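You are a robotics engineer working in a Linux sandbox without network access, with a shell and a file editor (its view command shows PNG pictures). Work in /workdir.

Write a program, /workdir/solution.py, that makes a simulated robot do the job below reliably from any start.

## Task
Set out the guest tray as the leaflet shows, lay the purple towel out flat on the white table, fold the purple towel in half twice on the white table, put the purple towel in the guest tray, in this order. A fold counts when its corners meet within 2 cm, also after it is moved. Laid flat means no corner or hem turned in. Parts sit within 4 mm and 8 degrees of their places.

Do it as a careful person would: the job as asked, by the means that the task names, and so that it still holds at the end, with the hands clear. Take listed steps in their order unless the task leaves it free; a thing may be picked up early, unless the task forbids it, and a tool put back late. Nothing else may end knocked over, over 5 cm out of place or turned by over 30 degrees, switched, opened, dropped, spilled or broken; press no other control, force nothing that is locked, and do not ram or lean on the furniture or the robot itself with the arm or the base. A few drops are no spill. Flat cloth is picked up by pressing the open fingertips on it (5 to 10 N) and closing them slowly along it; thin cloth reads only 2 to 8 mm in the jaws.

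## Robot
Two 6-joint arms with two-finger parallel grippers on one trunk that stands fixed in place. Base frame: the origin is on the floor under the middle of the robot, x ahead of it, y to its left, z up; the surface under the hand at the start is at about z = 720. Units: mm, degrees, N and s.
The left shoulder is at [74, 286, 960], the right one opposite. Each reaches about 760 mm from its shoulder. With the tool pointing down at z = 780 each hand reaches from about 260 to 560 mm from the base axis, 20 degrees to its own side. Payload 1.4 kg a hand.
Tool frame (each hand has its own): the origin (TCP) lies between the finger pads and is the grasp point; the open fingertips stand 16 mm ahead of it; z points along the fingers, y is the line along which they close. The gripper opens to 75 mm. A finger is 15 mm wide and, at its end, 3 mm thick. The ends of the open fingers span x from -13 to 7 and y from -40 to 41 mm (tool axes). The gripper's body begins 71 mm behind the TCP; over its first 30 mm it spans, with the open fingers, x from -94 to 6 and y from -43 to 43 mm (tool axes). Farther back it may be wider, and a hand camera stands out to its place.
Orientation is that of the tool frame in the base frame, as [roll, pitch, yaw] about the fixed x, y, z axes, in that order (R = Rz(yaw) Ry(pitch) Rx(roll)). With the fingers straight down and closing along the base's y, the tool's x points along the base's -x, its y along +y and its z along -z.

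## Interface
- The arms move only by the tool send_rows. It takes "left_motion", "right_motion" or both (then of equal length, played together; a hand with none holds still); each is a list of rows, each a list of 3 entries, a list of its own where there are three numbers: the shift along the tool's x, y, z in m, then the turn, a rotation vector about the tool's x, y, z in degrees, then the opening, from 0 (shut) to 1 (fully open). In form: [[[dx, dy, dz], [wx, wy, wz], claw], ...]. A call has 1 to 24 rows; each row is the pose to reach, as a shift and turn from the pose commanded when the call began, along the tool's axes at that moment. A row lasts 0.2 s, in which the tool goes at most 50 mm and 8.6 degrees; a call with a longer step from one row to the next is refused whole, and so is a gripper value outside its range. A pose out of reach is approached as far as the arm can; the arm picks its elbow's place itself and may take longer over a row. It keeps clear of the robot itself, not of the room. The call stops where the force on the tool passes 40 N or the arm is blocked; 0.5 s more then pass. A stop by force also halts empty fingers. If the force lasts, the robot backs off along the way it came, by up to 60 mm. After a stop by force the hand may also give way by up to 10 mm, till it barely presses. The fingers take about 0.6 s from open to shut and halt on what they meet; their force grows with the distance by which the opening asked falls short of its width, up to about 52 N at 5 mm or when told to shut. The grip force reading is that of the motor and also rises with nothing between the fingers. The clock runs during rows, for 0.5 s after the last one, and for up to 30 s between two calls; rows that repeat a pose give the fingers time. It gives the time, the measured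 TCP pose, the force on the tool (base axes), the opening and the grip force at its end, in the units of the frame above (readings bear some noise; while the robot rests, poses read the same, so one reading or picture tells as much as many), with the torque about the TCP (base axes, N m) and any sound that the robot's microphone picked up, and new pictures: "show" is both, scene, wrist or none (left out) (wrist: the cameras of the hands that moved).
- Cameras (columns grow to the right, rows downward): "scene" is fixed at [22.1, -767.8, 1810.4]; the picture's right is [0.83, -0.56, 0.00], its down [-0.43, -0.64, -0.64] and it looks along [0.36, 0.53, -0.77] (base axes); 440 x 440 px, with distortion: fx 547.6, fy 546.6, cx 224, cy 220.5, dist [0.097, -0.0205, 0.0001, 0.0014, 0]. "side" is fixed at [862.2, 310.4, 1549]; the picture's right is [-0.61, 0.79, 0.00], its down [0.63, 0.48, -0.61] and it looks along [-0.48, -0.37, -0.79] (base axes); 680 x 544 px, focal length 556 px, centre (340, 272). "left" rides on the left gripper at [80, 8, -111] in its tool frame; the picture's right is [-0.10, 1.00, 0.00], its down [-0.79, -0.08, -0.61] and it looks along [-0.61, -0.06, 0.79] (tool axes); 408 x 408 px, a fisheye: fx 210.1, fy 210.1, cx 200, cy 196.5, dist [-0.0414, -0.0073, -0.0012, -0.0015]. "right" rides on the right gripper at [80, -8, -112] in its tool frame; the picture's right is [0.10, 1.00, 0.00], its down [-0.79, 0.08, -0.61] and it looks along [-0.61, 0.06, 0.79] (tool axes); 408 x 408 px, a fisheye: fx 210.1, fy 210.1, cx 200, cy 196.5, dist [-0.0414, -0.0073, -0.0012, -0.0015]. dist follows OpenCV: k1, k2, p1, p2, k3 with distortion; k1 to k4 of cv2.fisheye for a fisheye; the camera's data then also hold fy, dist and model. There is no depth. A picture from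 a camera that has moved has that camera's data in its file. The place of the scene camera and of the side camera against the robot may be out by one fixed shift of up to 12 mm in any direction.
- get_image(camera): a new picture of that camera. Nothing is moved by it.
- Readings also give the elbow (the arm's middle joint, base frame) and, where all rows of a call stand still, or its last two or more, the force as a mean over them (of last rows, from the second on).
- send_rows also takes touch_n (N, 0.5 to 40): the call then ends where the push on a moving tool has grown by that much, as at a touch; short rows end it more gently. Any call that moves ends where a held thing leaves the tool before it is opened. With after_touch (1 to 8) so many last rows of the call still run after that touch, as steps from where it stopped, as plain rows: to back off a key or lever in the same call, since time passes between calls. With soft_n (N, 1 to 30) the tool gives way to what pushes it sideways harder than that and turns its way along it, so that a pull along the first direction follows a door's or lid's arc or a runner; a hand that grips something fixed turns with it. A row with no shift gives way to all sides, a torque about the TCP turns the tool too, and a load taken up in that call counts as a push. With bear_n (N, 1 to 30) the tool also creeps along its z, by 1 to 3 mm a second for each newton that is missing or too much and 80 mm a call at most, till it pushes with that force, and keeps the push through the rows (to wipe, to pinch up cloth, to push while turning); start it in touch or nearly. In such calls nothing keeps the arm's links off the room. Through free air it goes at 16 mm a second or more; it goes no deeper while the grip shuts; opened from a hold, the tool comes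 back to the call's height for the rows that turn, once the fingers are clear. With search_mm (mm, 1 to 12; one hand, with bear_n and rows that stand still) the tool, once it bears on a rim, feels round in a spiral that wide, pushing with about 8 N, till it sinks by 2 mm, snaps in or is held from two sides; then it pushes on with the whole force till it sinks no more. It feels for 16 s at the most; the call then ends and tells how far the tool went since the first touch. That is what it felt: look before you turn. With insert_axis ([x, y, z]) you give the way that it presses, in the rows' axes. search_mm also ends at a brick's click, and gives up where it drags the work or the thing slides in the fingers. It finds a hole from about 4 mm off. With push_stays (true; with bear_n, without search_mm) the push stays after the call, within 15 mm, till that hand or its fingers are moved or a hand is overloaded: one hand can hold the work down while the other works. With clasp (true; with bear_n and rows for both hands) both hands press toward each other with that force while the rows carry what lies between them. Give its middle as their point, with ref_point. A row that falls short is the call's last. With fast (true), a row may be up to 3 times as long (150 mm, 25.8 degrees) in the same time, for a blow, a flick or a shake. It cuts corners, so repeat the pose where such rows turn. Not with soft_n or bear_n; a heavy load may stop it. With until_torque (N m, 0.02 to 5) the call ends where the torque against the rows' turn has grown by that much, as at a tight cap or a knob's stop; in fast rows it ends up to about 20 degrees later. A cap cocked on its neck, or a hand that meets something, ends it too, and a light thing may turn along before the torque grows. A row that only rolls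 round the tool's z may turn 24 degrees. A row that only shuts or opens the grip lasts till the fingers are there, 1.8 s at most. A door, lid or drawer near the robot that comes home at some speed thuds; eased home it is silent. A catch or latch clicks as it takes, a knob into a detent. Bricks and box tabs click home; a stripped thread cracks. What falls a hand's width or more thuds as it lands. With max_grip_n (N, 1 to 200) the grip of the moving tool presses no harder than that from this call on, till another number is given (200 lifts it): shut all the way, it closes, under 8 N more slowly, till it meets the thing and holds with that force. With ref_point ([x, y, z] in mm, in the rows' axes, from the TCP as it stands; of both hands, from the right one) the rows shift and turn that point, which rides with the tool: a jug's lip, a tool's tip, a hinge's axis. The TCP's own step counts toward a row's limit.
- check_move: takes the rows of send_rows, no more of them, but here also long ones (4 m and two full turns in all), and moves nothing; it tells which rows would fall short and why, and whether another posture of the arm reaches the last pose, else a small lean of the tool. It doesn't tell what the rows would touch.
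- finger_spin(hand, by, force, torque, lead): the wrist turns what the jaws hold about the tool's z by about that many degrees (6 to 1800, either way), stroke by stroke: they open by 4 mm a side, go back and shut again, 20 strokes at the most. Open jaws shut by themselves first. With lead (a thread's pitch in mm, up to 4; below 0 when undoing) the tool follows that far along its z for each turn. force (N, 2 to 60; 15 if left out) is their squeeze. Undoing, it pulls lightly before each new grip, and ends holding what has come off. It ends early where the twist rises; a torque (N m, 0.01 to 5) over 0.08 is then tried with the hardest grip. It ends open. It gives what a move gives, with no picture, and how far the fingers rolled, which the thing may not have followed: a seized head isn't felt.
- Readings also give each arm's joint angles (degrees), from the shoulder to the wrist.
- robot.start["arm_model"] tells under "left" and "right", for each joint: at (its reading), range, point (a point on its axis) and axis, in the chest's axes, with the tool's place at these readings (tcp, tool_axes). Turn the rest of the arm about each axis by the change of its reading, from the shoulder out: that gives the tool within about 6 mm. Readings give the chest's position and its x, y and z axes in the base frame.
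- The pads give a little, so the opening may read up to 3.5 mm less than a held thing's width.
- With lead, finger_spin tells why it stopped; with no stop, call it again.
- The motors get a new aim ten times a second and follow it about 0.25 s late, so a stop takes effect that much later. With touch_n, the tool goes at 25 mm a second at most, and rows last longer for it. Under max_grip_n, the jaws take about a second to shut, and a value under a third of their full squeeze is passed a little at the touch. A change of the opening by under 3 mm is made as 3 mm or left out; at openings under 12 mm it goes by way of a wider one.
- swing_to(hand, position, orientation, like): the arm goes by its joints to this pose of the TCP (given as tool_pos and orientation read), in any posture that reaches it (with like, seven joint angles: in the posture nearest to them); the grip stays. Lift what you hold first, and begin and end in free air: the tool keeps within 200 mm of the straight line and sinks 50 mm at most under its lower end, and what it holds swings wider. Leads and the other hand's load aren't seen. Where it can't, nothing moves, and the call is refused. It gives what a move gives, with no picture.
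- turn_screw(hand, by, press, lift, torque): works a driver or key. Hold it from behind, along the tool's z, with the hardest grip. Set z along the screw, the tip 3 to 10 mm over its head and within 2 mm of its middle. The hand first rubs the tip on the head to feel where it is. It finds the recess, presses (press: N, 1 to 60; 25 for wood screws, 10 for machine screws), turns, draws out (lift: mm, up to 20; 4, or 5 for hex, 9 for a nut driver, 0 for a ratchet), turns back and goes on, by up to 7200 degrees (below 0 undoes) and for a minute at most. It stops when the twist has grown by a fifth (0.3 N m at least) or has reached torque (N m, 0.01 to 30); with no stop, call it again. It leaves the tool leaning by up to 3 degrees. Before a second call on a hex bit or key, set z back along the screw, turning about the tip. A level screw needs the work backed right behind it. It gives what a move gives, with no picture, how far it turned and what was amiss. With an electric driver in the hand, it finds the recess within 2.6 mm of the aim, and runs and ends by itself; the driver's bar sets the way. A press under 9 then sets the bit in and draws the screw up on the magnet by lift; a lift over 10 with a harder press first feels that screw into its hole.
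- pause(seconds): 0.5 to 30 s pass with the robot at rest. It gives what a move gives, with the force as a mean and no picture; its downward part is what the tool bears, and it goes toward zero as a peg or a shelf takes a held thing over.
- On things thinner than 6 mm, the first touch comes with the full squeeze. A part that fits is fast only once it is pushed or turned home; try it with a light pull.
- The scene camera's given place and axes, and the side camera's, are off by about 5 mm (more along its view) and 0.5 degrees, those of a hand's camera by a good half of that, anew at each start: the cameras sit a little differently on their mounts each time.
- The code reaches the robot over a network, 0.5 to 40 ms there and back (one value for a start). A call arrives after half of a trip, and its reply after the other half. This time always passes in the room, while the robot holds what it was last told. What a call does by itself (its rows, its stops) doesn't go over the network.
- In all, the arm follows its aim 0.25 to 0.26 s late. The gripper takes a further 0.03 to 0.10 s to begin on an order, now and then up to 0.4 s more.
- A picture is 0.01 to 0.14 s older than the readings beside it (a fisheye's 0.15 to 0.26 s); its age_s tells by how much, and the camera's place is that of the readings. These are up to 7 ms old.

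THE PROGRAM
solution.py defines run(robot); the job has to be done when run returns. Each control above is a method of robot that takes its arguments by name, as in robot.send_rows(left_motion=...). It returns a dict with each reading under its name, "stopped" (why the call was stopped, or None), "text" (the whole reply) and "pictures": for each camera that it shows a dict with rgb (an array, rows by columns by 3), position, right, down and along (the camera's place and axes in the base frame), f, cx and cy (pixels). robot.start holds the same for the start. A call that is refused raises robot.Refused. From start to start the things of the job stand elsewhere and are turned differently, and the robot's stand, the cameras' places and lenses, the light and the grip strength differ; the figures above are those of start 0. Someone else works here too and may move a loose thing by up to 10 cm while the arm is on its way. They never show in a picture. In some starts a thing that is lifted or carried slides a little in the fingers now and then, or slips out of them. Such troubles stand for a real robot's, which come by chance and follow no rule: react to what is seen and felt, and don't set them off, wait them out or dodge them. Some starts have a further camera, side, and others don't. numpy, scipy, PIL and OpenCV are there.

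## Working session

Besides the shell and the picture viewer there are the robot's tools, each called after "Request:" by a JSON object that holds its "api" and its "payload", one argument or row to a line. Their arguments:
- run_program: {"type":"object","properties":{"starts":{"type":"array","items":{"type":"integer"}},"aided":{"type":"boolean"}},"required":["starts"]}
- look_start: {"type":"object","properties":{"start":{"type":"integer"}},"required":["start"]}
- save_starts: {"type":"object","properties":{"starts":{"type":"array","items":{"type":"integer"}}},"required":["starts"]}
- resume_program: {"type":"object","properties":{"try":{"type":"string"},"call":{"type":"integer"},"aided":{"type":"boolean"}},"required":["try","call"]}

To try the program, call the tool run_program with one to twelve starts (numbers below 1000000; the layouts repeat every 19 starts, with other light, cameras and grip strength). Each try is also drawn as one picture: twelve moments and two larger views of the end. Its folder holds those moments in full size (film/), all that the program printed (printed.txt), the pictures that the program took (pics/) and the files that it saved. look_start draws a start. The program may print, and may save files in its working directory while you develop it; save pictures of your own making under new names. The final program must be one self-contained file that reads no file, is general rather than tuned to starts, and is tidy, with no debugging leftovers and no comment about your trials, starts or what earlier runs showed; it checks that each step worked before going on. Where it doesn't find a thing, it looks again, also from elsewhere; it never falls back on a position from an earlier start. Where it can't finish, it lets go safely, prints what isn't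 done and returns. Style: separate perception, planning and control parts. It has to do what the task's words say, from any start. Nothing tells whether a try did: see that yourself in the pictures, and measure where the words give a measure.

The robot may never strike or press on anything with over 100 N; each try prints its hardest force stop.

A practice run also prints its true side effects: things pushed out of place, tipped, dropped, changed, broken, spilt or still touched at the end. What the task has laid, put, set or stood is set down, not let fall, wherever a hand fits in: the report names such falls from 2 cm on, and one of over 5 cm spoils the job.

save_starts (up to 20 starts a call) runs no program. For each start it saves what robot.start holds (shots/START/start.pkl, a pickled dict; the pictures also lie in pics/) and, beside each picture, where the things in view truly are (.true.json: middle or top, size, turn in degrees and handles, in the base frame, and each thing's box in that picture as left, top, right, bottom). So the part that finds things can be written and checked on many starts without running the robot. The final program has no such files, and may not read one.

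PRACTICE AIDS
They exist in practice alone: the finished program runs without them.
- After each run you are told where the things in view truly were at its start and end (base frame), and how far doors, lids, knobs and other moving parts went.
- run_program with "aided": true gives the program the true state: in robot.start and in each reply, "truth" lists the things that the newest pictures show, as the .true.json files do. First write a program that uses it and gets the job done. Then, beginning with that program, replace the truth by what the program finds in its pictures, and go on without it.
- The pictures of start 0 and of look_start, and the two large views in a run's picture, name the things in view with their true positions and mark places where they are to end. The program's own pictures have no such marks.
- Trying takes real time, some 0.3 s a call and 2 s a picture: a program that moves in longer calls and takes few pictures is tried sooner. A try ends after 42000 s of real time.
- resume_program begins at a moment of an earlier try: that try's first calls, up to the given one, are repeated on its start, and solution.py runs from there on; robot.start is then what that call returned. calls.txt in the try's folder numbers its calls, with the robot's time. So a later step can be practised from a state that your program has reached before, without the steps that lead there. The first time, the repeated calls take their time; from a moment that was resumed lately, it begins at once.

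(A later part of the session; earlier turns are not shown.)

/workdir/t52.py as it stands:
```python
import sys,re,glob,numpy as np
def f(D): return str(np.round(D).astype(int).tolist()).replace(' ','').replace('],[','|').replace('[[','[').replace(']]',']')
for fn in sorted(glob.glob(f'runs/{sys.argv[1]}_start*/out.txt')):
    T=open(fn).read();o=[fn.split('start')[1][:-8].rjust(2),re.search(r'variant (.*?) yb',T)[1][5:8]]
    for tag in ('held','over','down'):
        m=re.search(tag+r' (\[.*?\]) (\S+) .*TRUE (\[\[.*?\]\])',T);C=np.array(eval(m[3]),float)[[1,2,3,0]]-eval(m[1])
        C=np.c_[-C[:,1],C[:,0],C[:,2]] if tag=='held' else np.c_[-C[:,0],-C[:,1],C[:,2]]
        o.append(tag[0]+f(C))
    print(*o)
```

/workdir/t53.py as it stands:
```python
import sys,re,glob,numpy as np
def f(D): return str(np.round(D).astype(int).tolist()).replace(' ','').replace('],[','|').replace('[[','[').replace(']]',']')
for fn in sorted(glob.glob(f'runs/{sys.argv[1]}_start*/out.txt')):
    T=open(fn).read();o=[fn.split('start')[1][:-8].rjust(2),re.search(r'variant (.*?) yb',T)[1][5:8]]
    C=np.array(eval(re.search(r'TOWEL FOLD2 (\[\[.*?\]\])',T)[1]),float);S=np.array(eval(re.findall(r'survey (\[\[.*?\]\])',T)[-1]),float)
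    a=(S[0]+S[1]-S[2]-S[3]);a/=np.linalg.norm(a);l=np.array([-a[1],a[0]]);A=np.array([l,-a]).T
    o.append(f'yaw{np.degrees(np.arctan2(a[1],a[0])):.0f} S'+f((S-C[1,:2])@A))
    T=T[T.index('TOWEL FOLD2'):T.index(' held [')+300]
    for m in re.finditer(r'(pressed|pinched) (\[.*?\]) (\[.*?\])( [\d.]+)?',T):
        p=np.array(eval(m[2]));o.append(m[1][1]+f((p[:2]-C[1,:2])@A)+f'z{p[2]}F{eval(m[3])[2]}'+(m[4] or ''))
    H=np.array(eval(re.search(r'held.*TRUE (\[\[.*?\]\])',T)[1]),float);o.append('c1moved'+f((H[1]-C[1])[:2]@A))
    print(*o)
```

Request:
{"api": "run_program", "payload": {
  "starts": [0,2,3,4,5,6,7,8,9,10,13,16],
  "aided": true
}}

```text
start 0: the program ran to its end; ended at 226 s after 159 calls; force stops 0; side effects: none; picture: runs/025_start0/film.png
truly, at the start (base frame, mm): small shampoo bottle middle [465.0, -385.0, 770.0], turned -83.0 degrees; small conditioner bottle middle [530.0, -315.0, 770.0], turned -84.0 degrees; small body wash bottle middle [530.0, -385.0, 770.0], turned -97.0 degrees; small lotion bottle middle [465.0, -315.0, 770.0], turned -97.0 degrees; china soap dish middle [375.0, -323.0, 736.0], turned -88.0 degrees; guest soap middle [290.0, -395.0, 739.0], turned -92.0 degrees; cotton pad jar middle [387.0, -403.0, 756.0], turned -90.0 degrees; wooden jar lid middle [278.0, -320.0, 737.0], turned -88.0 degrees; purple towel middle [584.0, 277.0, 733.0], its own corners [[713.0, 147.0, 727.0], [669.0, 414.0, 723.0], [427.0, 391.0, 725.0], [495.0, 143.0, 723.0]], 53% lying open; white table top [615.0, -260.0, 720.0], turned -90.0 degrees; guest tray top [405.0, -55.0, 734.0], turned -90.0 degrees; green work board middle [395.0, -190.0, 724.0], turned -90.0 degrees; bamboo guest tray middle [405.0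, -112.0, 741.0], turned -90.0 degrees; guest tray leaflet middle [755.0, -262.0, 853.0], turned -97.0 degrees
truly, at the end (base frame, mm): small shampoo bottle middle [465.0, -385.0, 770.0], turned -83.0 degrees; small conditioner bottle middle [530.0, -315.0, 770.0], turned -84.0 degrees; small body wash bottle middle [530.0, -385.0, 770.0], turned -97.0 degrees; small lotion bottle middle [465.0, -315.0, 770.0], turned -97.0 degrees; china soap dish middle [375.0, -323.0, 736.0], turned -88.0 degrees; guest soap middle [290.0, -395.0, 739.0], turned -92.0 degrees; cotton pad jar middle [387.0, -403.0, 756.0], turned -90.0 degrees; wooden jar lid middle [278.0, -320.0, 737.0], turned -88.0 degrees; purple towel middle [390.0, -60.0, 749.0], its own corners [[296.0, -115.0, 769.0], [309.0, -104.0, 737.0], [295.0, -121.0, 748.0], [297.0, -131.0, 751.0]], 25% lying open; white table top [615.0, -260.0, 720.0], turned -90.0 degrees; guest tray top [405.0, -55.0, 734.0], turned -90.0 degrees; bamboo guest tray middle [405.0, -112.0, 741.0], turned -90.0 degrees; green work board middle [395.0, -190.0, 724.0], turned -90.0 degrees; guest tray leaflet middle [755.0, -262.0, 853.0], turned -97.0 degrees

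start 2: the program ran to its end; ended at 297 s after 209 calls; force stops 0; side effects: none; picture: runs/025_start2/film.png
truly, at the start (base frame, mm): small shampoo bottle middle [415.0, -435.0, 770.0], turned -83.0 degrees; small conditioner bottle middle [488.0, -356.0, 770.0], turned -94.0 degrees; small body wash bottle middle [480.0, -435.0, 770.0], turned -97.0 degrees; small lotion bottle middle [415.0, -365.0, 770.0], turned -97.0 degrees; china soap dish middle [325.0, -373.0, 736.0], turned -88.0 degrees; guest soap middle [240.0, -445.0, 739.0], turned -92.0 degrees; cotton pad jar middle [354.0, -460.0, 756.0], turned -68.0 degrees; wooden jar lid middle [228.0, -370.0, 737.0], turned -88.0 degrees; purple towel middle [569.0, 234.0, 733.0], its own corners [[618.0, 57.0, 727.0], [711.0, 312.0, 723.0], [489.0, 411.0, 725.0], [426.0, 160.0, 723.0]], 54% lying open; white table top [565.0, -310.0, 720.0], turned -90.0 degrees; guest tray top [355.0, -105.0, 734.0], turned -90.0 degrees; bamboo guest tray middle [355.0, -162.0, 741.0], turned -90.0 degrees; green work board middle [345.0, -240.0, 724.0], turned -90.0 degrees
truly, at the end (base frame, mm): small shampoo bottle middle [415.0, -435.0, 770.0], turned -83.0 degrees; small conditioner bottle middle [488.0, -356.0, 770.0], turned -94.0 degrees; small body wash bottle middle [480.0, -435.0, 770.0], turned -97.0 degrees; small lotion bottle middle [415.0, -365.0, 770.0], turned -97.0 degrees; china soap dish middle [325.0, -373.0, 736.0], turned -88.0 degrees; guest soap middle [240.0, -445.0, 739.0], turned -92.0 degrees; cotton pad jar middle [354.0, -460.0, 756.0], turned -68.0 degrees; wooden jar lid middle [228.0, -370.0, 737.0], turned -88.0 degrees; purple towel middle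 [322.0, -110.0, 748.0], its own corners [[230.0, -181.0, 750.0], [284.0, -129.0, 736.0], [231.0, -182.0, 737.0], [234.0, -189.0, 740.0]], 26% lying open; white table top [565.0, -310.0, 720.0], turned -90.0 degrees; guest tray top [355.0, -105.0, 734.0], turned -90.0 degrees; bamboo guest tray middle [355.0, -162.0, 741.0], turned -90.0 degrees; green work board middle [345.0, -240.0, 724.0], turned -90.0 degrees; guest tray leaflet middle [666.0, -341.0, 853.0], turned -91.0 degrees

start 3: the program ran to its end; ended at 284 s after 203 calls; force stops 0; side effects: none; picture: runs/025_start3/film.png
truly, at the start (base frame, mm): small shampoo bottle middle [415.0, -535.0, 770.0], turned -83.0 degrees; small conditioner bottle middle [472.0, -473.0, 770.0], turned -117.0 degrees; small body wash bottle middle [494.0, -548.0, 770.0], turned 58.0 degrees; small lotion bottle middle [415.0, -465.0, 770.0], turned -97.0 degrees; china soap dish middle [325.0, -473.0, 736.0], turned -88.0 degrees; guest soap middle [240.0, -545.0, 739.0], turned -92.0 degrees; cotton pad jar middle [308.0, -548.0, 756.0], turned 90.0 degrees; wooden jar lid middle [228.0, -470.0, 737.0], turned -88.0 degrees; purple towel middle [564.0, 101.0, 733.0], its own corners [[630.0, -70.0, 727.0], [698.0, 193.0, 723.0], [467.0, 269.0, 725.0], [429.0, 14.0, 723.0]], 54% lying open; white table top [565.0, -410.0, 720.0], turned -90.0 degrees; guest tray top [355.0, -205.0, 734.0], turned -90.0 degrees; bamboo guest tray middle [355.0, -262.0, 741.0], turned -90.0 degrees; green work board middle [345.0, -340.0, 724.0], turned -90.0 degrees
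truly, at the end (base frame, mm): small shampoo bottle middle [415.0, -535.0, 770.0], turned -83.0 degrees; small conditioner bottle middle [472.0, -473.0, 770.0], turned -117.0 degrees; small body wash bottle middle [494.0, -548.0, 770.0], turned 58.0 degrees; small lotion bottle middle [415.0, -465.0, 770.0], turned -97.0 degrees; china soap dish middle [325.0, -473.0, 736.0], turned -88.0 degrees; guest soap middle [240.0, -545.0, 739.0], turned -92.0 degrees; cotton pad jar middle [308.0, -548.0, 756.0], turned 90.0 degrees; wooden jar lid middle [228.0, -470.0, 737.0], turned -88.0 degrees; purple towel middle [312.0, -195.0, 753.0], its own corners [[231.0, -261.0, 763.0], [231.0, -163.0, 737.0], [239.0, -238.0, 738.0], [224.0, -265.0, 760.0]], 25% lying open; white table top [565.0, -410.0, 720.0], turned -90.0 degrees; guest tray top [355.0, -205.0, 734.0], turned -90.0 degrees; bamboo guest tray middle [355.0, -262.0, 741.0], turned -90.0 degrees; green work board middle [345.0, -340.0, 724.0], turned -90.0 degrees; guest tray leaflet middle [680.0, -424.0, 853.0], turned -94.0 degrees

start 4: the program ran to its end; ended at 234 s after 165 calls; force stops 0; side effects: none; picture: runs/025_start4/film.png
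truly, at the start (base frame, mm): small shampoo bottle middle [416.0, -413.0, 770.0], turned -79.0 degrees; small conditioner bottle middle [493.0, -369.0, 770.0], turned -118.0 degrees; small body wash bottle middle [480.0, -435.0, 770.0], turned -97.0 degrees; small lotion bottle middle [415.0, -365.0, 770.0], turned -97.0 degrees; china soap dish middle [325.0, -373.0, 736.0], turned -88.0 degrees; guest soap middle [240.0, -445.0, 739.0], turned -92.0 degrees; cotton pad jar middle [337.0, -453.0, 756.0], turned -90.0 degrees; wooden jar lid middle [228.0, -370.0, 737.0], turned -88.0 degrees; purple towel middle [539.0, 226.0, 733.0], its own corners [[567.0, 45.0, 727.0], [689.0, 288.0, 723.0], [479.0, 411.0, 725.0], [389.0, 170.0, 723.0]], 54% lying open; white table top [565.0, -310.0, 720.0], turned -90.0 degrees; guest tray top [355.0, -105.0, 734.0], turned -90.0 degrees; bamboo guest tray middle [355.0, -162.0, 741.0], turned -90.0 degrees; green work board middle [345.0, -240.0, 724.0], turned -90.0 degrees
truly, at the end (base frame, mm): small shampoo bottle middle [416.0, -413.0, 770.0], turned -79.0 degrees; small conditioner bottle middle [493.0, -369.0, 770.0], turned -118.0 degrees; small body wash bottle middle [480.0, -435.0, 770.0], turned -97.0 degrees; small lotion bottle middle [415.0, -365.0, 770.0], turned -97.0 degrees; china soap dish middle [325.0, -373.0, 736.0], turned -88.0 degrees; guest soap middle [240.0, -445.0, 739.0], turned -92.0 degrees; cotton pad jar middle [337.0, -453.0, 756.0], turned -90.0 degrees; wooden jar lid middle [228.0, -370.0, 737.0], turned -88.0 degrees; purple towel middle [341.0, -103.0, 752.0], its own corners [[237.0, -141.0, 751.0], [235.0, -132.0, 737.0], [249.0, -153.0, 740.0], [248.0, -157.0, 747.0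]], 22% lying open; white table top [565.0, -310.0, 720.0], turned -90.0 degrees; guest tray top [355.0, -105.0, 734.0], turned -90.0 degrees; bamboo guest tray middle [355.0, -162.0, 741.0], turned -90.0 degrees; green work board middle [345.0, -240.0, 724.0], turned -90.0 degrees; guest tray leaflet middle [692.0, -210.0, 853.0], turned -85.0 degrees

start 5: the program ran to its end; ended at 243 s after 167 calls; force stops 0; side effects: none; picture: runs/025_start5/film.png
truly, at the start (base frame, mm): small shampoo bottle middle [412.0, -472.0, 770.0], turned -106.0 degrees; small conditioner bottle middle [480.0, -415.0, 770.0], turned -84.0 degrees; small body wash bottle middle [480.0, -485.0, 770.0], turned -97.0 degrees; small lotion bottle middle [415.0, -415.0, 770.0], turned -97.0 degrees; china soap dish middle [325.0, -423.0, 736.0], turned -88.0 degrees; guest soap middle [240.0, -495.0, 739.0], turned -92.0 degrees; cotton pad jar middle [337.0, -503.0, 756.0], turned -90.0 degrees; wooden jar lid middle [228.0, -420.0, 737.0], turned -88.0 degrees; purple towel middle [529.0, 171.0, 733.0], its own corners [[549.0, -11.0, 727.0], [681.0, 226.0, 723.0], [477.0, 358.0, 725.0], [376.0, 121.0, 723.0]], 54% lying open; white table top [565.0, -360.0, 720.0], turned -90.0 degrees; guest tray top [355.0, -155.0, 734.0], turned -90.0 degrees; green work board middle [345.0, -290.0, 724.0], turned -90.0 degrees; bamboo guest tray middle [355.0, -212.0, 741.0], turned -90.0 degrees; guest tray leaflet middle [673.0, -268.0, 853.0], turned -99.0 degrees
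truly, at the end (base frame, mm): small shampoo bottle middle [412.0, -472.0, 770.0], turned -106.0 degrees; small conditioner bottle middle [480.0, -415.0, 770.0], turned -84.0 degrees; small body wash bottle middle [480.0, -485.0, 770.0], turned -97.0 degrees; small lotion bottle middle [415.0, -415.0, 770.0], turned -97.0 degrees; china soap dish middle [325.0, -423.0, 736.0], turned -88.0 degrees; guest soap middle [240.0, -495.0, 739.0], turned -92.0 degrees; cotton pad jar middle [337.0, -503.0, 756.0], turned -90.0 degrees; wooden jar lid middle [228.0, -420.0, 737.0], turned -88.0 degrees; purple towel middle [365.0, -132.0, 751.0], its own corners [[279.0, -196.0, 759.0], [278.0, -203.0, 737.0], [290.0, -218.0, 743.0], [283.0, -207.0, 749.0]], 23% lying open; white table top [565.0, -360.0, 720.0], turned -90.0 degrees; guest tray top [355.0, -155.0, 734.0], turned -90.0 degrees; bamboo guest tray middle [355.0, -212.0, 741.0], turned -90.0 degrees; green work board middle [345.0, -290.0, 724.0], turned -90.0 degrees; guest tray leaflet middle [673.0, -268.0, 853.0], turned -99.0 degrees

start 6: the program ran to its end; ended at 297 s after 213 calls; force stops 0; side effects: none; picture: runs/025_start6/film.png
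truly, at the start (base frame, mm): small shampoo bottle middle [419.0, -410.0, 770.0], turned 89.0 degrees; small conditioner bottle middle [480.0, -365.0, 770.0], turned -84.0 degrees; small body wash bottle middle [480.0, -435.0, 770.0], turned -97.0 degrees; small lotion bottle middle [415.0, -365.0, 770.0], turned -97.0 degrees; china soap dish middle [325.0, -373.0, 736.0], turned -88.0 degrees; guest soap middle [240.0, -445.0, 739.0], turned -92.0 degrees; cotton pad jar middle [352.0, -469.0, 756.0], turned -22.0 degrees; wooden jar lid middle [228.0, -370.0, 737.0], turned -88.0 degrees; purple towel middle [524.0, 222.0, 733.0], its own corners [[579.0, 47.0, 727.0], [663.0, 305.0, 723.0], [438.0, 396.0, 725.0], [384.0, 144.0, 723.0]], 54% lying open; white table top [565.0, -310.0, 720.0], turned -90.0 degrees; guest tray top [355.0, -105.0, 734.0], turned -90.0 degrees; green work board middle [345.0, -240.0, 724.0], turned -90.0 degrees; bamboo guest tray middle [355.0, -162.0, 741.0], turned -90.0 degrees; guest tray leaflet middle [678.0, -303.0, 853.0], turned -97.0 degrees
truly, at the end (base frame, mm): small shampoo bottle middle [419.0, -410.0, 770.0], turned 89.0 degrees; small conditioner bottle middle [480.0, -365.0, 770.0], turned -84.0 degrees; small body wash bottle middle [480.0, -435.0, 770.0], turned -97.0 degrees; small lotion bottle middle [415.0, -365.0, 770.0], turned -97.0 degrees; china soap dish middle [325.0, -373.0, 736.0], turned -88.0 degrees; guest soap middle [240.0, -445.0, 739.0], turned -92.0 degrees; cotton pad jar middle [352.0, -469.0, 756.0], turned -22.0 degrees; wooden jar lid middle [228.0, -370.0, 737.0], turned -88.0 degrees; purple towel middle [301.0, -92.0, 756.0], its own corners [[207.0, -166.0, 750.0], [231.0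, -106.0, 737.0], [245.0, -130.0, 738.0], [246.0, -178.0, 737.0]], 24% lying open; white table top [565.0, -310.0, 720.0], turned -90.0 degrees; guest tray top [355.0, -105.0, 734.0], turned -90.0 degrees; bamboo guest tray middle [355.0, -162.0, 741.0], turned -90.0 degrees; green work board middle [345.0, -240.0, 724.0], turned -90.0 degrees; guest tray leaflet middle [678.0, -303.0, 853.0], turned -97.0 degrees

start 7: the program ran to its end; ended at 303 s after 217 calls; force stops 0; side effects: none; picture: runs/025_start7/film.png
truly, at the start (base frame, mm): small shampoo bottle middle [402.0, -365.0, 770.0], turned -173.0 degrees; small conditioner bottle middle [480.0, -265.0, 770.0], turned -84.0 degrees; small body wash bottle middle [480.0, -335.0, 770.0], turned -97.0 degrees; small lotion bottle middle [415.0, -265.0, 770.0], turned -97.0 degrees; china soap dish middle [325.0, -273.0, 736.0], turned -88.0 degrees; guest soap middle [240.0, -345.0, 739.0], turned -92.0 degrees; cotton pad jar middle [337.0, -353.0, 756.0], turned -90.0 degrees; wooden jar lid middle [228.0, -270.0, 737.0], turned -88.0 degrees; purple towel middle [464.0, 329.0, 733.0], its own corners [[498.0, 149.0, 727.0], [612.0, 396.0, 723.0], [398.0, 512.0, 725.0], [316.0, 268.0, 723.0]], 54% lying open; white table top [565.0, -210.0, 720.0], turned -90.0 degrees; guest tray top [355.0, -5.0, 734.0], turned -90.0 degrees; bamboo guest tray middle [355.0, -62.0, 741.0], turned -90.0 degrees; green work board middle [345.0, -140.0, 724.0], turned -90.0 degrees
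truly, at the end (base frame, mm): small shampoo bottle middle [402.0, -365.0, 770.0], turned -173.0 degrees; small conditioner bottle middle [480.0, -265.0, 770.0], turned -84.0 degrees; small body wash bottle middle [480.0, -335.0, 770.0], turned -97.0 degrees; small lotion bottle middle [415.0, -265.0, 770.0], turned -97.0 degrees; china soap dish middle [325.0, -273.0, 736.0], turned -88.0 degrees; guest soap middle [240.0, -345.0, 739.0], turned -92.0 degrees; cotton pad jar middle [337.0, -353.0, 756.0], turned -90.0 degrees; wooden jar lid middle [228.0, -270.0, 737.0], turned -88.0 degrees; purple towel middle [298.0, 22.0, 757.0], its own corners [[209.0, -33.0, 746.0], [230.0, 5.0, 737.0], [238.0, -18.0, 737.0], [265.0, -20.0, 742.0]], 24% lying open; white table top [565.0, -210.0, 720.0], turned -90.0 degrees; guest tray top [355.0, -5.0, 734.0], turned -90.0 degrees; bamboo guest tray middle [355.0, -62.0, 741.0], turned -90.0 degrees; green work board middle [345.0, -140.0, 724.0], turned -90.0 degrees; guest tray leaflet middle [671.0, -221.0, 853.0], turned -104.0 degrees

start 8: the program ran to its end; ended at 241 s after 170 calls; force stops 0; side effects: none; picture: runs/025_start8/film.png
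truly, at the start (base frame, mm): small shampoo bottle middle [415.0, -435.0, 770.0], turned -83.0 degrees; small conditioner bottle middle [480.0, -365.0, 770.0], turned -84.0 degrees; small body wash bottle middle [480.0, -435.0, 770.0], turned -97.0 degrees; small lotion bottle middle [415.0, -365.0, 770.0], turned -97.0 degrees; china soap dish middle [325.0, -373.0, 736.0], turned -88.0 degrees; guest soap middle [266.0, -464.0, 739.0], turned 86.0 degrees; cotton pad jar middle [337.0, -453.0, 756.0], turned -90.0 degrees; wooden jar lid middle [228.0, -370.0, 737.0], turned -88.0 degrees; purple towel middle [510.0, 218.0, 733.0], its own corners [[566.0, 43.0, 727.0], [649.0, 301.0, 723.0], [423.0, 392.0, 725.0], [370.0, 139.0, 723.0]], 54% lying open; white table top [565.0, -310.0, 720.0], turned -90.0 degrees; guest tray top [355.0, -105.0, 734.0], turned -90.0 degrees; green work board middle [345.0, -240.0, 724.0], turned -90.0 degrees; bamboo guest tray middle [355.0, -162.0, 741.0], turned -90.0 degrees; guest tray leaflet middle [675.0, -307.0, 853.0], turned -103.0 degrees
truly, at the end (base frame, mm): small shampoo bottle middle [415.0, -435.0, 770.0], turned -83.0 degrees; small conditioner bottle middle [480.0, -365.0, 770.0], turned -84.0 degrees; small body wash bottle middle [480.0, -435.0, 770.0], turned -97.0 degrees; small lotion bottle middle [415.0, -365.0, 770.0], turned -97.0 degrees; china soap dish middle [325.0, -373.0, 736.0], turned -88.0 degrees; guest soap middle [266.0, -464.0, 739.0], turned 86.0 degrees; cotton pad jar middle [337.0, -453.0, 756.0], turned -90.0 degrees; wooden jar lid middle [228.0, -370.0, 737.0], turned -88.0 degrees; purple towel middle [346.0, -112.0, 749.0], its own corners [[251.0, -176.0, 755.0],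 [261.0, -185.0, 737.0], [267.0, -192.0, 741.0], [263.0, -193.0, 756.0]], 24% lying open; white table top [565.0, -310.0, 720.0], turned -90.0 degrees; guest tray top [355.0, -105.0, 734.0], turned -90.0 degrees; bamboo guest tray middle [355.0, -162.0, 741.0], turned -90.0 degrees; green work board middle [345.0, -240.0, 724.0], turned -90.0 degrees; guest tray leaflet middle [675.0, -307.0, 853.0], turned -103.0 degrees

start 9: the program ran to its end; ended at 257 s after 184 calls; force stops 0; side effects: none; picture: runs/025_start9/film.png
truly, at the start (base frame, mm): small shampoo bottle middle [515.0, -335.0, 770.0], turned -83.0 degrees; small conditioner bottle middle [580.0, -265.0, 770.0], turned -84.0 degrees; small body wash bottle middle [580.0, -335.0, 770.0], turned -97.0 degrees; small lotion bottle middle [515.0, -265.0, 770.0], turned -97.0 degrees; china soap dish middle [425.0, -273.0, 736.0], turned -88.0 degrees; guest soap middle [367.0, -366.0, 739.0], turned 102.0 degrees; cotton pad jar middle [437.0, -353.0, 756.0], turned -90.0 degrees; wooden jar lid middle [328.0, -270.0, 737.0], turned -88.0 degrees; purple towel middle [586.0, 359.0, 733.0], its own corners [[662.0, 192.0, 727.0], [714.0, 458.0, 723.0], [479.0, 522.0, 725.0], [456.0, 265.0, 723.0]], 54% lying open; guest tray top [455.0, -5.0, 734.0], turned -90.0 degrees; bamboo guest tray middle [455.0, -62.0, 741.0], turned -90.0 degrees; green work board middle [445.0, -140.0, 724.0], turned -90.0 degrees
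truly, at the end (base frame, mm): small shampoo bottle middle [515.0, -335.0, 770.0], turned -83.0 degrees; small conditioner bottle middle [580.0, -265.0, 770.0], turned -84.0 degrees; small body wash bottle middle [580.0, -335.0, 770.0], turned -97.0 degrees; small lotion bottle middle [515.0, -265.0, 770.0], turned -97.0 degrees; china soap dish middle [425.0, -273.0, 736.0], turned -88.0 degrees; guest soap middle [367.0, -366.0, 739.0], turned 102.0 degrees; cotton pad jar middle [437.0, -353.0, 756.0], turned -90.0 degrees; wooden jar lid middle [328.0, -270.0, 737.0], turned -88.0 degrees; purple towel middle [390.0, 11.0, 757.0], its own corners [[325.0, -76.0, 767.0], [330.0, 12.0, 737.0], [365.0, -17.0, 736.0], [310.0, -58.0, 748.0]], 25% lying open; white table top [665.0, -210.0, 720.0], turned -90.0 degrees; guest tray top [455.0, -5.0, 734.0], turned -90.0 degrees; bamboo guest tray middle [455.0, -62.0, 741.0], turned -90.0 degrees; green work board middle [445.0, -140.0, 724.0], turned -90.0 degrees; guest tray leaflet middle [742.0, -105.0, 853.0], turned -89.0 degrees

start 10: the program ran to its end; ended at 232 s after 165 calls; force stops 0; side effects: none; picture: runs/025_start10/film.png
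truly, at the start (base frame, mm): small shampoo bottle middle [421.0, -505.0, 770.0], turned -33.0 degrees; small conditioner bottle middle [480.0, -415.0, 770.0], turned -84.0 degrees; small body wash bottle middle [480.0, -485.0, 770.0], turned -97.0 degrees; small lotion bottle middle [415.0, -415.0, 770.0], turned -97.0 degrees; china soap dish middle [325.0, -423.0, 736.0], turned -88.0 degrees; guest soap middle [240.0, -495.0, 739.0], turned -92.0 degrees; cotton pad jar middle [337.0, -503.0, 756.0], turned -90.0 degrees; wooden jar lid middle [228.0, -420.0, 737.0], turned -88.0 degrees; purple towel middle [490.0, 188.0, 733.0], its own corners [[517.0, 7.0, 727.0], [640.0, 249.0, 723.0], [431.0, 374.0, 725.0], [340.0, 132.0, 723.0]], 54% lying open; white table top [565.0, -360.0, 720.0], turned -90.0 degrees; guest tray top [355.0, -155.0, 734.0], turned -90.0 degrees; green work board middle [345.0, -290.0, 724.0], turned -90.0 degrees; bamboo guest tray middle [355.0, -212.0, 741.0], turned -90.0 degrees; guest tray leaflet middle [639.0, -300.0, 853.0], turned -88.0 degrees
truly, at the end (base frame, mm): small shampoo bottle middle [421.0, -505.0, 770.0], turned -33.0 degrees; small conditioner bottle middle [480.0, -415.0, 770.0], turned -84.0 degrees; small body wash bottle middle [480.0, -485.0, 770.0], turned -97.0 degrees; small lotion bottle middle [415.0, -415.0, 770.0], turned -97.0 degrees; china soap dish middle [325.0, -423.0, 736.0], turned -88.0 degrees; guest soap middle [240.0, -495.0, 739.0], turned -92.0 degrees; cotton pad jar middle [337.0, -503.0, 756.0], turned -90.0 degrees; wooden jar lid middle [228.0, -420.0, 737.0], turned -88.0 degrees; purple towel middle [337.0, -155.0, 749.0], its own corners [[239.0, -202.0, 760.0],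 [229.0, -177.0, 744.0], [232.0, -198.0, 742.0], [230.0, -204.0, 747.0]], 25% lying open; white table top [565.0, -360.0, 720.0], turned -90.0 degrees; guest tray top [355.0, -155.0, 734.0], turned -90.0 degrees; bamboo guest tray middle [355.0, -212.0, 741.0], turned -90.0 degrees; green work board middle [345.0, -290.0, 724.0], turned -90.0 degrees; guest tray leaflet middle [639.0, -300.0, 853.0], turned -88.0 degrees

start 13: the program ran to its end; ended at 247 s after 171 calls; force stops 0; side effects: none; picture: runs/025_start13/film.png
truly, at the start (base frame, mm): small shampoo bottle middle [415.0, -435.0, 770.0], turned -83.0 degrees; small conditioner bottle middle [480.0, -365.0, 770.0], turned -84.0 degrees; small body wash bottle middle [486.0, -448.0, 770.0], turned 113.0 degrees; small lotion bottle middle [415.0, -365.0, 770.0], turned -97.0 degrees; china soap dish middle [325.0, -373.0, 736.0], turned -88.0 degrees; guest soap middle [240.0, -445.0, 739.0], turned -92.0 degrees; cotton pad jar middle [337.0, -453.0, 756.0], turned -90.0 degrees; wooden jar lid middle [228.0, -370.0, 737.0], turned -88.0 degrees; purple towel middle [470.0, 229.0, 733.0], its own corners [[501.0, 48.0, 727.0], [619.0, 293.0, 723.0], [407.0, 413.0, 725.0], [321.0, 170.0, 723.0]], 54% lying open; white table top [565.0, -310.0, 720.0], turned -90.0 degrees; guest tray top [355.0, -105.0, 734.0], turned -90.0 degrees; bamboo guest tray middle [355.0, -162.0, 741.0], turned -90.0 degrees; green work board middle [345.0, -240.0, 724.0], turned -90.0 degrees
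truly, at the end (base frame, mm): small shampoo bottle middle [415.0, -435.0, 770.0], turned -83.0 degrees; small conditioner bottle middle [480.0, -365.0, 770.0], turned -84.0 degrees; small body wash bottle middle [486.0, -448.0, 770.0], turned 113.0 degrees; small lotion bottle middle [415.0, -365.0, 770.0], turned -97.0 degrees; china soap dish middle [325.0, -373.0, 736.0], turned -88.0 degrees; guest soap middle [240.0, -445.0, 739.0], turned -92.0 degrees; cotton pad jar middle [337.0, -453.0, 756.0], turned -90.0 degrees; wooden jar lid middle [228.0, -370.0, 737.0], turned -88.0 degrees; purple towel middle [379.0, -111.0, 754.0], its own corners [[293.0, -168.0, 760.0], [272.0, -148.0, 737.0], [297.0, -173.0, 741.0], [292.0, -165.0, 749.0]], 22% lying open; white table top [565.0, -310.0, 720.0], turned -90.0 degrees; guest tray top [355.0, -105.0, 734.0], turned -90.0 degrees; bamboo guest tray middle [355.0, -162.0, 741.0], turned -90.0 degrees; green work board middle [345.0, -240.0, 724.0], turned -90.0 degrees; guest tray leaflet middle [685.0, -329.0, 853.0], turned -79.0 degrees

start 16: the program ran to its end; ended at 290 s after 208 calls; force stops 0; side effects: none; picture: runs/025_start16/film.png
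truly, at the start (base frame, mm): small shampoo bottle middle [415.0, -335.0, 770.0], turned -83.0 degrees; small conditioner bottle middle [494.0, -282.0, 770.0], turned -4.0 degrees; small body wash bottle middle [480.0, -335.0, 770.0], turned -97.0 degrees; small lotion bottle middle [415.0, -265.0, 770.0], turned -97.0 degrees; china soap dish middle [325.0, -273.0, 736.0], turned -88.0 degrees; guest soap middle [240.0, -345.0, 739.0], turned -92.0 degrees; cotton pad jar middle [337.0, -353.0, 756.0], turned -90.0 degrees; wooden jar lid middle [228.0, -270.0, 737.0], turned -88.0 degrees; purple towel middle [537.0, 313.0, 733.0], its own corners [[638.0, 160.0, 727.0], [647.0, 431.0, 723.0], [405.0, 456.0, 725.0], [424.0, 199.0, 723.0]], 55% lying open; white table top [565.0, -210.0, 720.0], turned -90.0 degrees; guest tray top [355.0, -5.0, 734.0], turned -90.0 degrees; bamboo guest tray middle [355.0, -62.0, 741.0], turned -90.0 degrees; green work board middle [345.0, -140.0, 724.0], turned -90.0 degrees
truly, at the end (base frame, mm): small shampoo bottle middle [415.0, -335.0, 770.0], turned -83.0 degrees; small conditioner bottle middle [494.0, -282.0, 770.0], turned -4.0 degrees; small body wash bottle middle [480.0, -335.0, 770.0], turned -97.0 degrees; small lotion bottle middle [415.0, -265.0, 770.0], turned -97.0 degrees; china soap dish middle [325.0, -273.0, 736.0], turned -88.0 degrees; guest soap middle [240.0, -345.0, 739.0], turned -92.0 degrees; cotton pad jar middle [337.0, -353.0, 756.0], turned -90.0 degrees; wooden jar lid middle [228.0, -270.0, 737.0], turned -88.0 degrees; purple towel middle [301.0, -2.0, 752.0], its own corners [[210.0, -76.0, 764.0], [229.0, -24.0, 737.0], [261.0, -65.0, 737.0], [208.0, -68.0, 747.0]], 25% lying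 open; white table top [565.0, -210.0, 720.0], turned -90.0 degrees; guest tray top [355.0, -5.0, 734.0], turned -90.0 degrees; bamboo guest tray middle [355.0, -62.0, 741.0], turned -90.0 degrees; green work board middle [345.0, -140.0, 724.0], turned -90.0 degrees; guest tray leaflet middle [700.0, -156.0, 853.0], turned -93.0 degrees
```

```bash
cd /workdir; python t45.py 025 | cut -c1-300; python t53.py 025 | cut -c1-260; python t52.py 025
```

```text
(u hemward, v outward, z) bottom to top
(-1,0,30,0,160,0)  5 w3.8/7.5 1:[5,-6,11|-3,19,11] w8.1/6.4 F[4,-7,6|3,-13,12|2,-11,24]=13 w17.1 E[-10,16,6|-12,10,12|-14,12,22]=19 w18.3 E[-10,15,6|-6,5,12|-3,-2,22]=18 w18.6 E[-12,14,6|-5,4,12|0,-7,22]=24
(-1,0,30,0,160,0) 13 w3.8/6.7 1:[2,-7,5|1,26,11] w8.2/8.4 F[1,-3,5|12,-13,10|12,-12,22]=18 w15.6 E[-21,19,5|-18,16,11|-19,23,20]=30 w16.6 E[-24,22,5|-19,16,12|-17,20,19]=33 w18.0 E[-25,25,4|-20,17,12|-21,20,23]=35
(-1,34,10,0,160,25)  6 w5.5/2.9 1:[-1,-2,8|-5,11,12] w5.7/5.5 F[-3,3,6|6,7,10|11,-12,26]=21 w15.6 E[-16,23,4|-10,29,9|1,4,24]=31 w12.8,11.2,8.6 E[-17,19,0|-7,61,0|1,45,12]=61 w6.6,7.7,3.5 E[-14,24,1|-15,72,0|24,60,13]=74
(-1,34,10,0,160,25) 16 w7.7/3.8 1:[2,-4,16|-1,39,12] w8.1/7.4 F[5,-2,5|12,-11,11|13,-11,23]=17 w16.0 E[6,19,2|14,8,10|16,7,18]=20 w13.1,12.2,9.5 E[-23,37,0|8,25,21|6,27,34]=44 w5.9,6.1,5.8 E[-32,41,0|21,44,10|19,52,27]=55
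(-1,34,20,0,150,0)  0 w7.2/6.1 1:[0,-4,6|-3,9,13] w6.4/7.5 F[-1,-1,6|4,7,11|9,-13,24]=21 w16.8 E[0,9,5|3,13,11|7,-5,22]=18 w16.5 E[-10,16,5|-7,23,10|-2,7,21]=24 w15.9 E[14,17,11|12,27,14|13,11,32]=30
(-1,34,20,0,150,0) 10 w3.9/2.9 1:[-1,-3,6|-7,8,12] w7.5/6.0 F[-2,-1,6|1,4,12|2,-15,29]=19 w17.4 E[3,25,12|0,32,17|2,17,31]=32 w16.9 E[-10,25,3|-9,32,8|-12,24,22]=33 w16.1 E[-3,21,-2|-1,27,3|-10,25,16]=27
(-1,34,20,0,160,25)  3 w4.0/3.7 1:[1,-5,7|-6,14,11] w5.9/4.7,8.7 F[-1,-3,6|-1,-1,12|5,-12,23]=13 w15.5 E[-15,10,7|-12,10,18|-15,-4,25]=18 w15.2 E[-9,8,10|-13,11,20|-14,-2,25]=17 w12.7,8.4,8.7 E[-8,75,1|7,102,23|0,98,26]=102
(-1,34,20,0,160,25)  8 w4.1/6.1 1:[5,-7,5|-6,11,11] w7.5/7.5 F[3,-3,5|6,3,11|13,-15,23]=20 w16.3 E[-9,10,5|-9,17,11|3,-1,18]=22 w16.3 E[-9,10,5|-6,14,11|7,-5,17]=23 w15.3 E[-6,7,4|-2,8,19|10,-9,18]=23
(-1,34,20,0,170,0)  2 w4.1/5.9 1:[10,-7,11|2,26,11] w8.5/7.4 F[10,-4,5|16,-14,11|14,-13,27]=21 w14.4,16.6 E[-3,10,6|-1,8,11|7,4,21]=12 w14.6 E[-6,12,5|-5,15,11|7,5,20]=16 w13.8,11.0,9.8 E[53,53,1|50,60,4|54,52,14]=78
(-1,34,20,0,170,0)  7 w6.6/2.7 1:[0,-1,6|2,31,12] w8.6/6.6 F[0,3,5|9,-3,12|12,-3,21]=13 w15.2 E[-14,16,3|-10,13,12|-13,17,20]=21 w14.4,12.1,8.6 E[-10,18,0|13,10,20|6,29,24]=30 w7.0,4.3,7.4 E[-8,23,0|-35,25,5|21,38,9]=57
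(-1,34,30,-6,160,0)  4 w6.7/6.1 1:[4,-4,4|-7,11,12] w7.8/8.0 F[5,-1,5|5,0,11|12,-14,30]=18 w16.0 E[-6,11,4|-6,13,10|6,-1,17]=18 w16.9 E[-11,17,5|-12,20,10|-1,3,16]=23 w15.4 E[-14,21,3|-13,25,10|-2,9,14]=28
(-1,34,30,-6,160,0)  9 w4.2/2.7 1:[2,-7,5|3,31,12] w8.2/8.6 F[3,-4,6|15,-17,9|11,-11,27]=23 w16.0 E[-5,9,6|7,-9,9|6,1,24]=22 w16.2 E[-6,17,5|8,-9,9|3,0,24]=30 w12.8,8.8,6.3 E[-35,29,-1|20,70,11|5,88,30]=88
 0 34, yaw2 S[-14,11|199,10|197,141|-11,138] r[141,78]z731F11 r[141,78]z731F12 i[125,74]z733F12 16.8 c1moved[5,1]
10 34, yaw-5 S[-7,-1|196,2|198,133|-8,138] r[141,72]z730F13 r[141,72]z730F14 i[121,63]z732F14 17.4 c1moved[3,-5]
13 0,  yaw-8 S[-16,9|175,26|178,158|-20,130] r[111,94]z731F8 i[108,91]z734F11 15.6 c1moved[11,14]
16 34, yaw-4 S[-17,9|194,6|196,138|-18,128] r[149,72]z729F7 i[129,72]z730F9 16.0 c1moved[6,5]
 2 34, yaw0 S[-16,10|194,3|195,134|-17,129] r[139,73]z729F9 i[122,74]z731F11 14.4 r[138,70]z729F8 i[114,65]z732F10 16.6 c1moved[-4,2]
 3 34, yaw-5 S[-7,9|200,6|198,138|-5,139] r[143,73]z732F9 i[125,68]z733F10 15.5 c1moved[5,-8]
 4 34, yaw-6 S[-17,6|177,17|184,151|-24,136] r[115,94]z730F12 r[115,95]z730F13 i[96,95]z732F14 16.0 c1moved[6,6]
 5 0,  yaw-3 S[-7,11|199,2|201,130|-8,132] r[134,69]z731F11 r[134,69]z730F13 i[130,62]z732F16 17.1 c1moved[18,2]
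 6 34, yaw-1 S[-9,8|199,5|197,134|-7,138] r[151,73]z729F10 i[129,68]z731F12 15.6 c1moved[3,4]
 7 34, yaw1 S[-15,1|195,1|197,134|-17,131] r[139,67]z730F7 i[118,72]z731F9 15.2 c1moved[9,-5]
 8 34, yaw2 S[-11,13|195,6|197,138|-12,138] r[142,76]z729F9 i[124,75]z731F10 16.3 c1moved[8,0]
 9 34, yaw-2 S[-11,9|199,17|195,145|-7,135] r[131,88]z733F7 i[112,86]z735F8 16.0 c1moved[-1,6]
 0 34, h[110,72,-14|109,70,-8|114,77,-3|118,58,10] o[2,55,-143|12,66,-126|25,77,-120|44,64,-114] d[111,67,-27|110,76,-22|113,81,-17|119,64,-6]
10 34, h[115,56,-15|113,56,-9|116,60,-4|115,43,13] o[-1,60,-143|13,73,-121|24,80,-114|38,64,-104] d[102,53,-27|105,73,-12|102,80,-7|104,64,11]
13 0,  h[107,62,-15|109,59,-9|116,46,-4|115,47,8] o[6,54,-138|14,74,-109|23,70,-105|40,74,-93] d[123,47,-27|103,66,-23|105,62,-16|104,69,-7]
16 34, h[120,59,-11|125,57,-6|130,47,0|131,47,11] o[1,31,-155|26,58,-132|31,62,-124|44,69,-114] d[110,56,-25|116,75,-23|125,65,-16|127,64,-8]
 2 34, h[116,62,-13|126,57,-9|130,46,-2|130,46,11] o[-4,48,-147|10,57,-140|18,56,-134|32,65,-127] d[130,45,-22|128,55,-16|129,53,-11|138,49,-1]
 3 34, h[117,64,-16|117,62,-10|117,64,-4|117,53,10] o[10,79,-134|26,86,-113|39,90,-103|55,78,-87] d[112,85,-27|97,94,-19|100,95,-8|101,82,-2]
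 4 34, h[95,79,-11|100,78,-6|100,79,0|107,67,14] o[10,79,-113|35,87,-92|49,88,-81|61,77,-78] d[96,78,-28|91,88,-24|91,91,-17|104,78,-11]
 5 0,  h[115,50,-13|118,44,-7|116,37,-1|113,39,13] o[4,44,-137|25,56,-119|28,54,-111|43,56,-100] d[116,36,-28|107,53,-22|104,51,-16|102,55,-6]
 6 34, h[122,61,-11|118,65,-6|128,68,-2|131,50,14] o[-4,35,-163|13,56,-140|26,67,-137|41,53,-133] d[135,43,-24|119,66,-20|125,73,-15|137,48,-1]
 7 34, h[102,76,-13|102,80,-8|111,74,-1|112,74,8] o[0,51,-145|10,67,-127|21,66,-123|33,79,-109] d[126,56,-25|111,72,-22|116,69,-13|116,72,-6]
 8 34, h[106,77,-13|110,74,-8|112,80,-2|119,63,7] o[5,59,-140|15,70,-125|29,88,-109|37,77,-108] d[119,72,-25|110,81,-20|111,89,-14|125,71,-7]
 9 34, h[108,74,-16|110,70,-10|121,55,-7|119,63,9] o[9,57,-133|21,66,-122|29,52,-125|44,60,-111] d[115,63,-29|109,73,-23|123,55,-21|121,65,-5]
```

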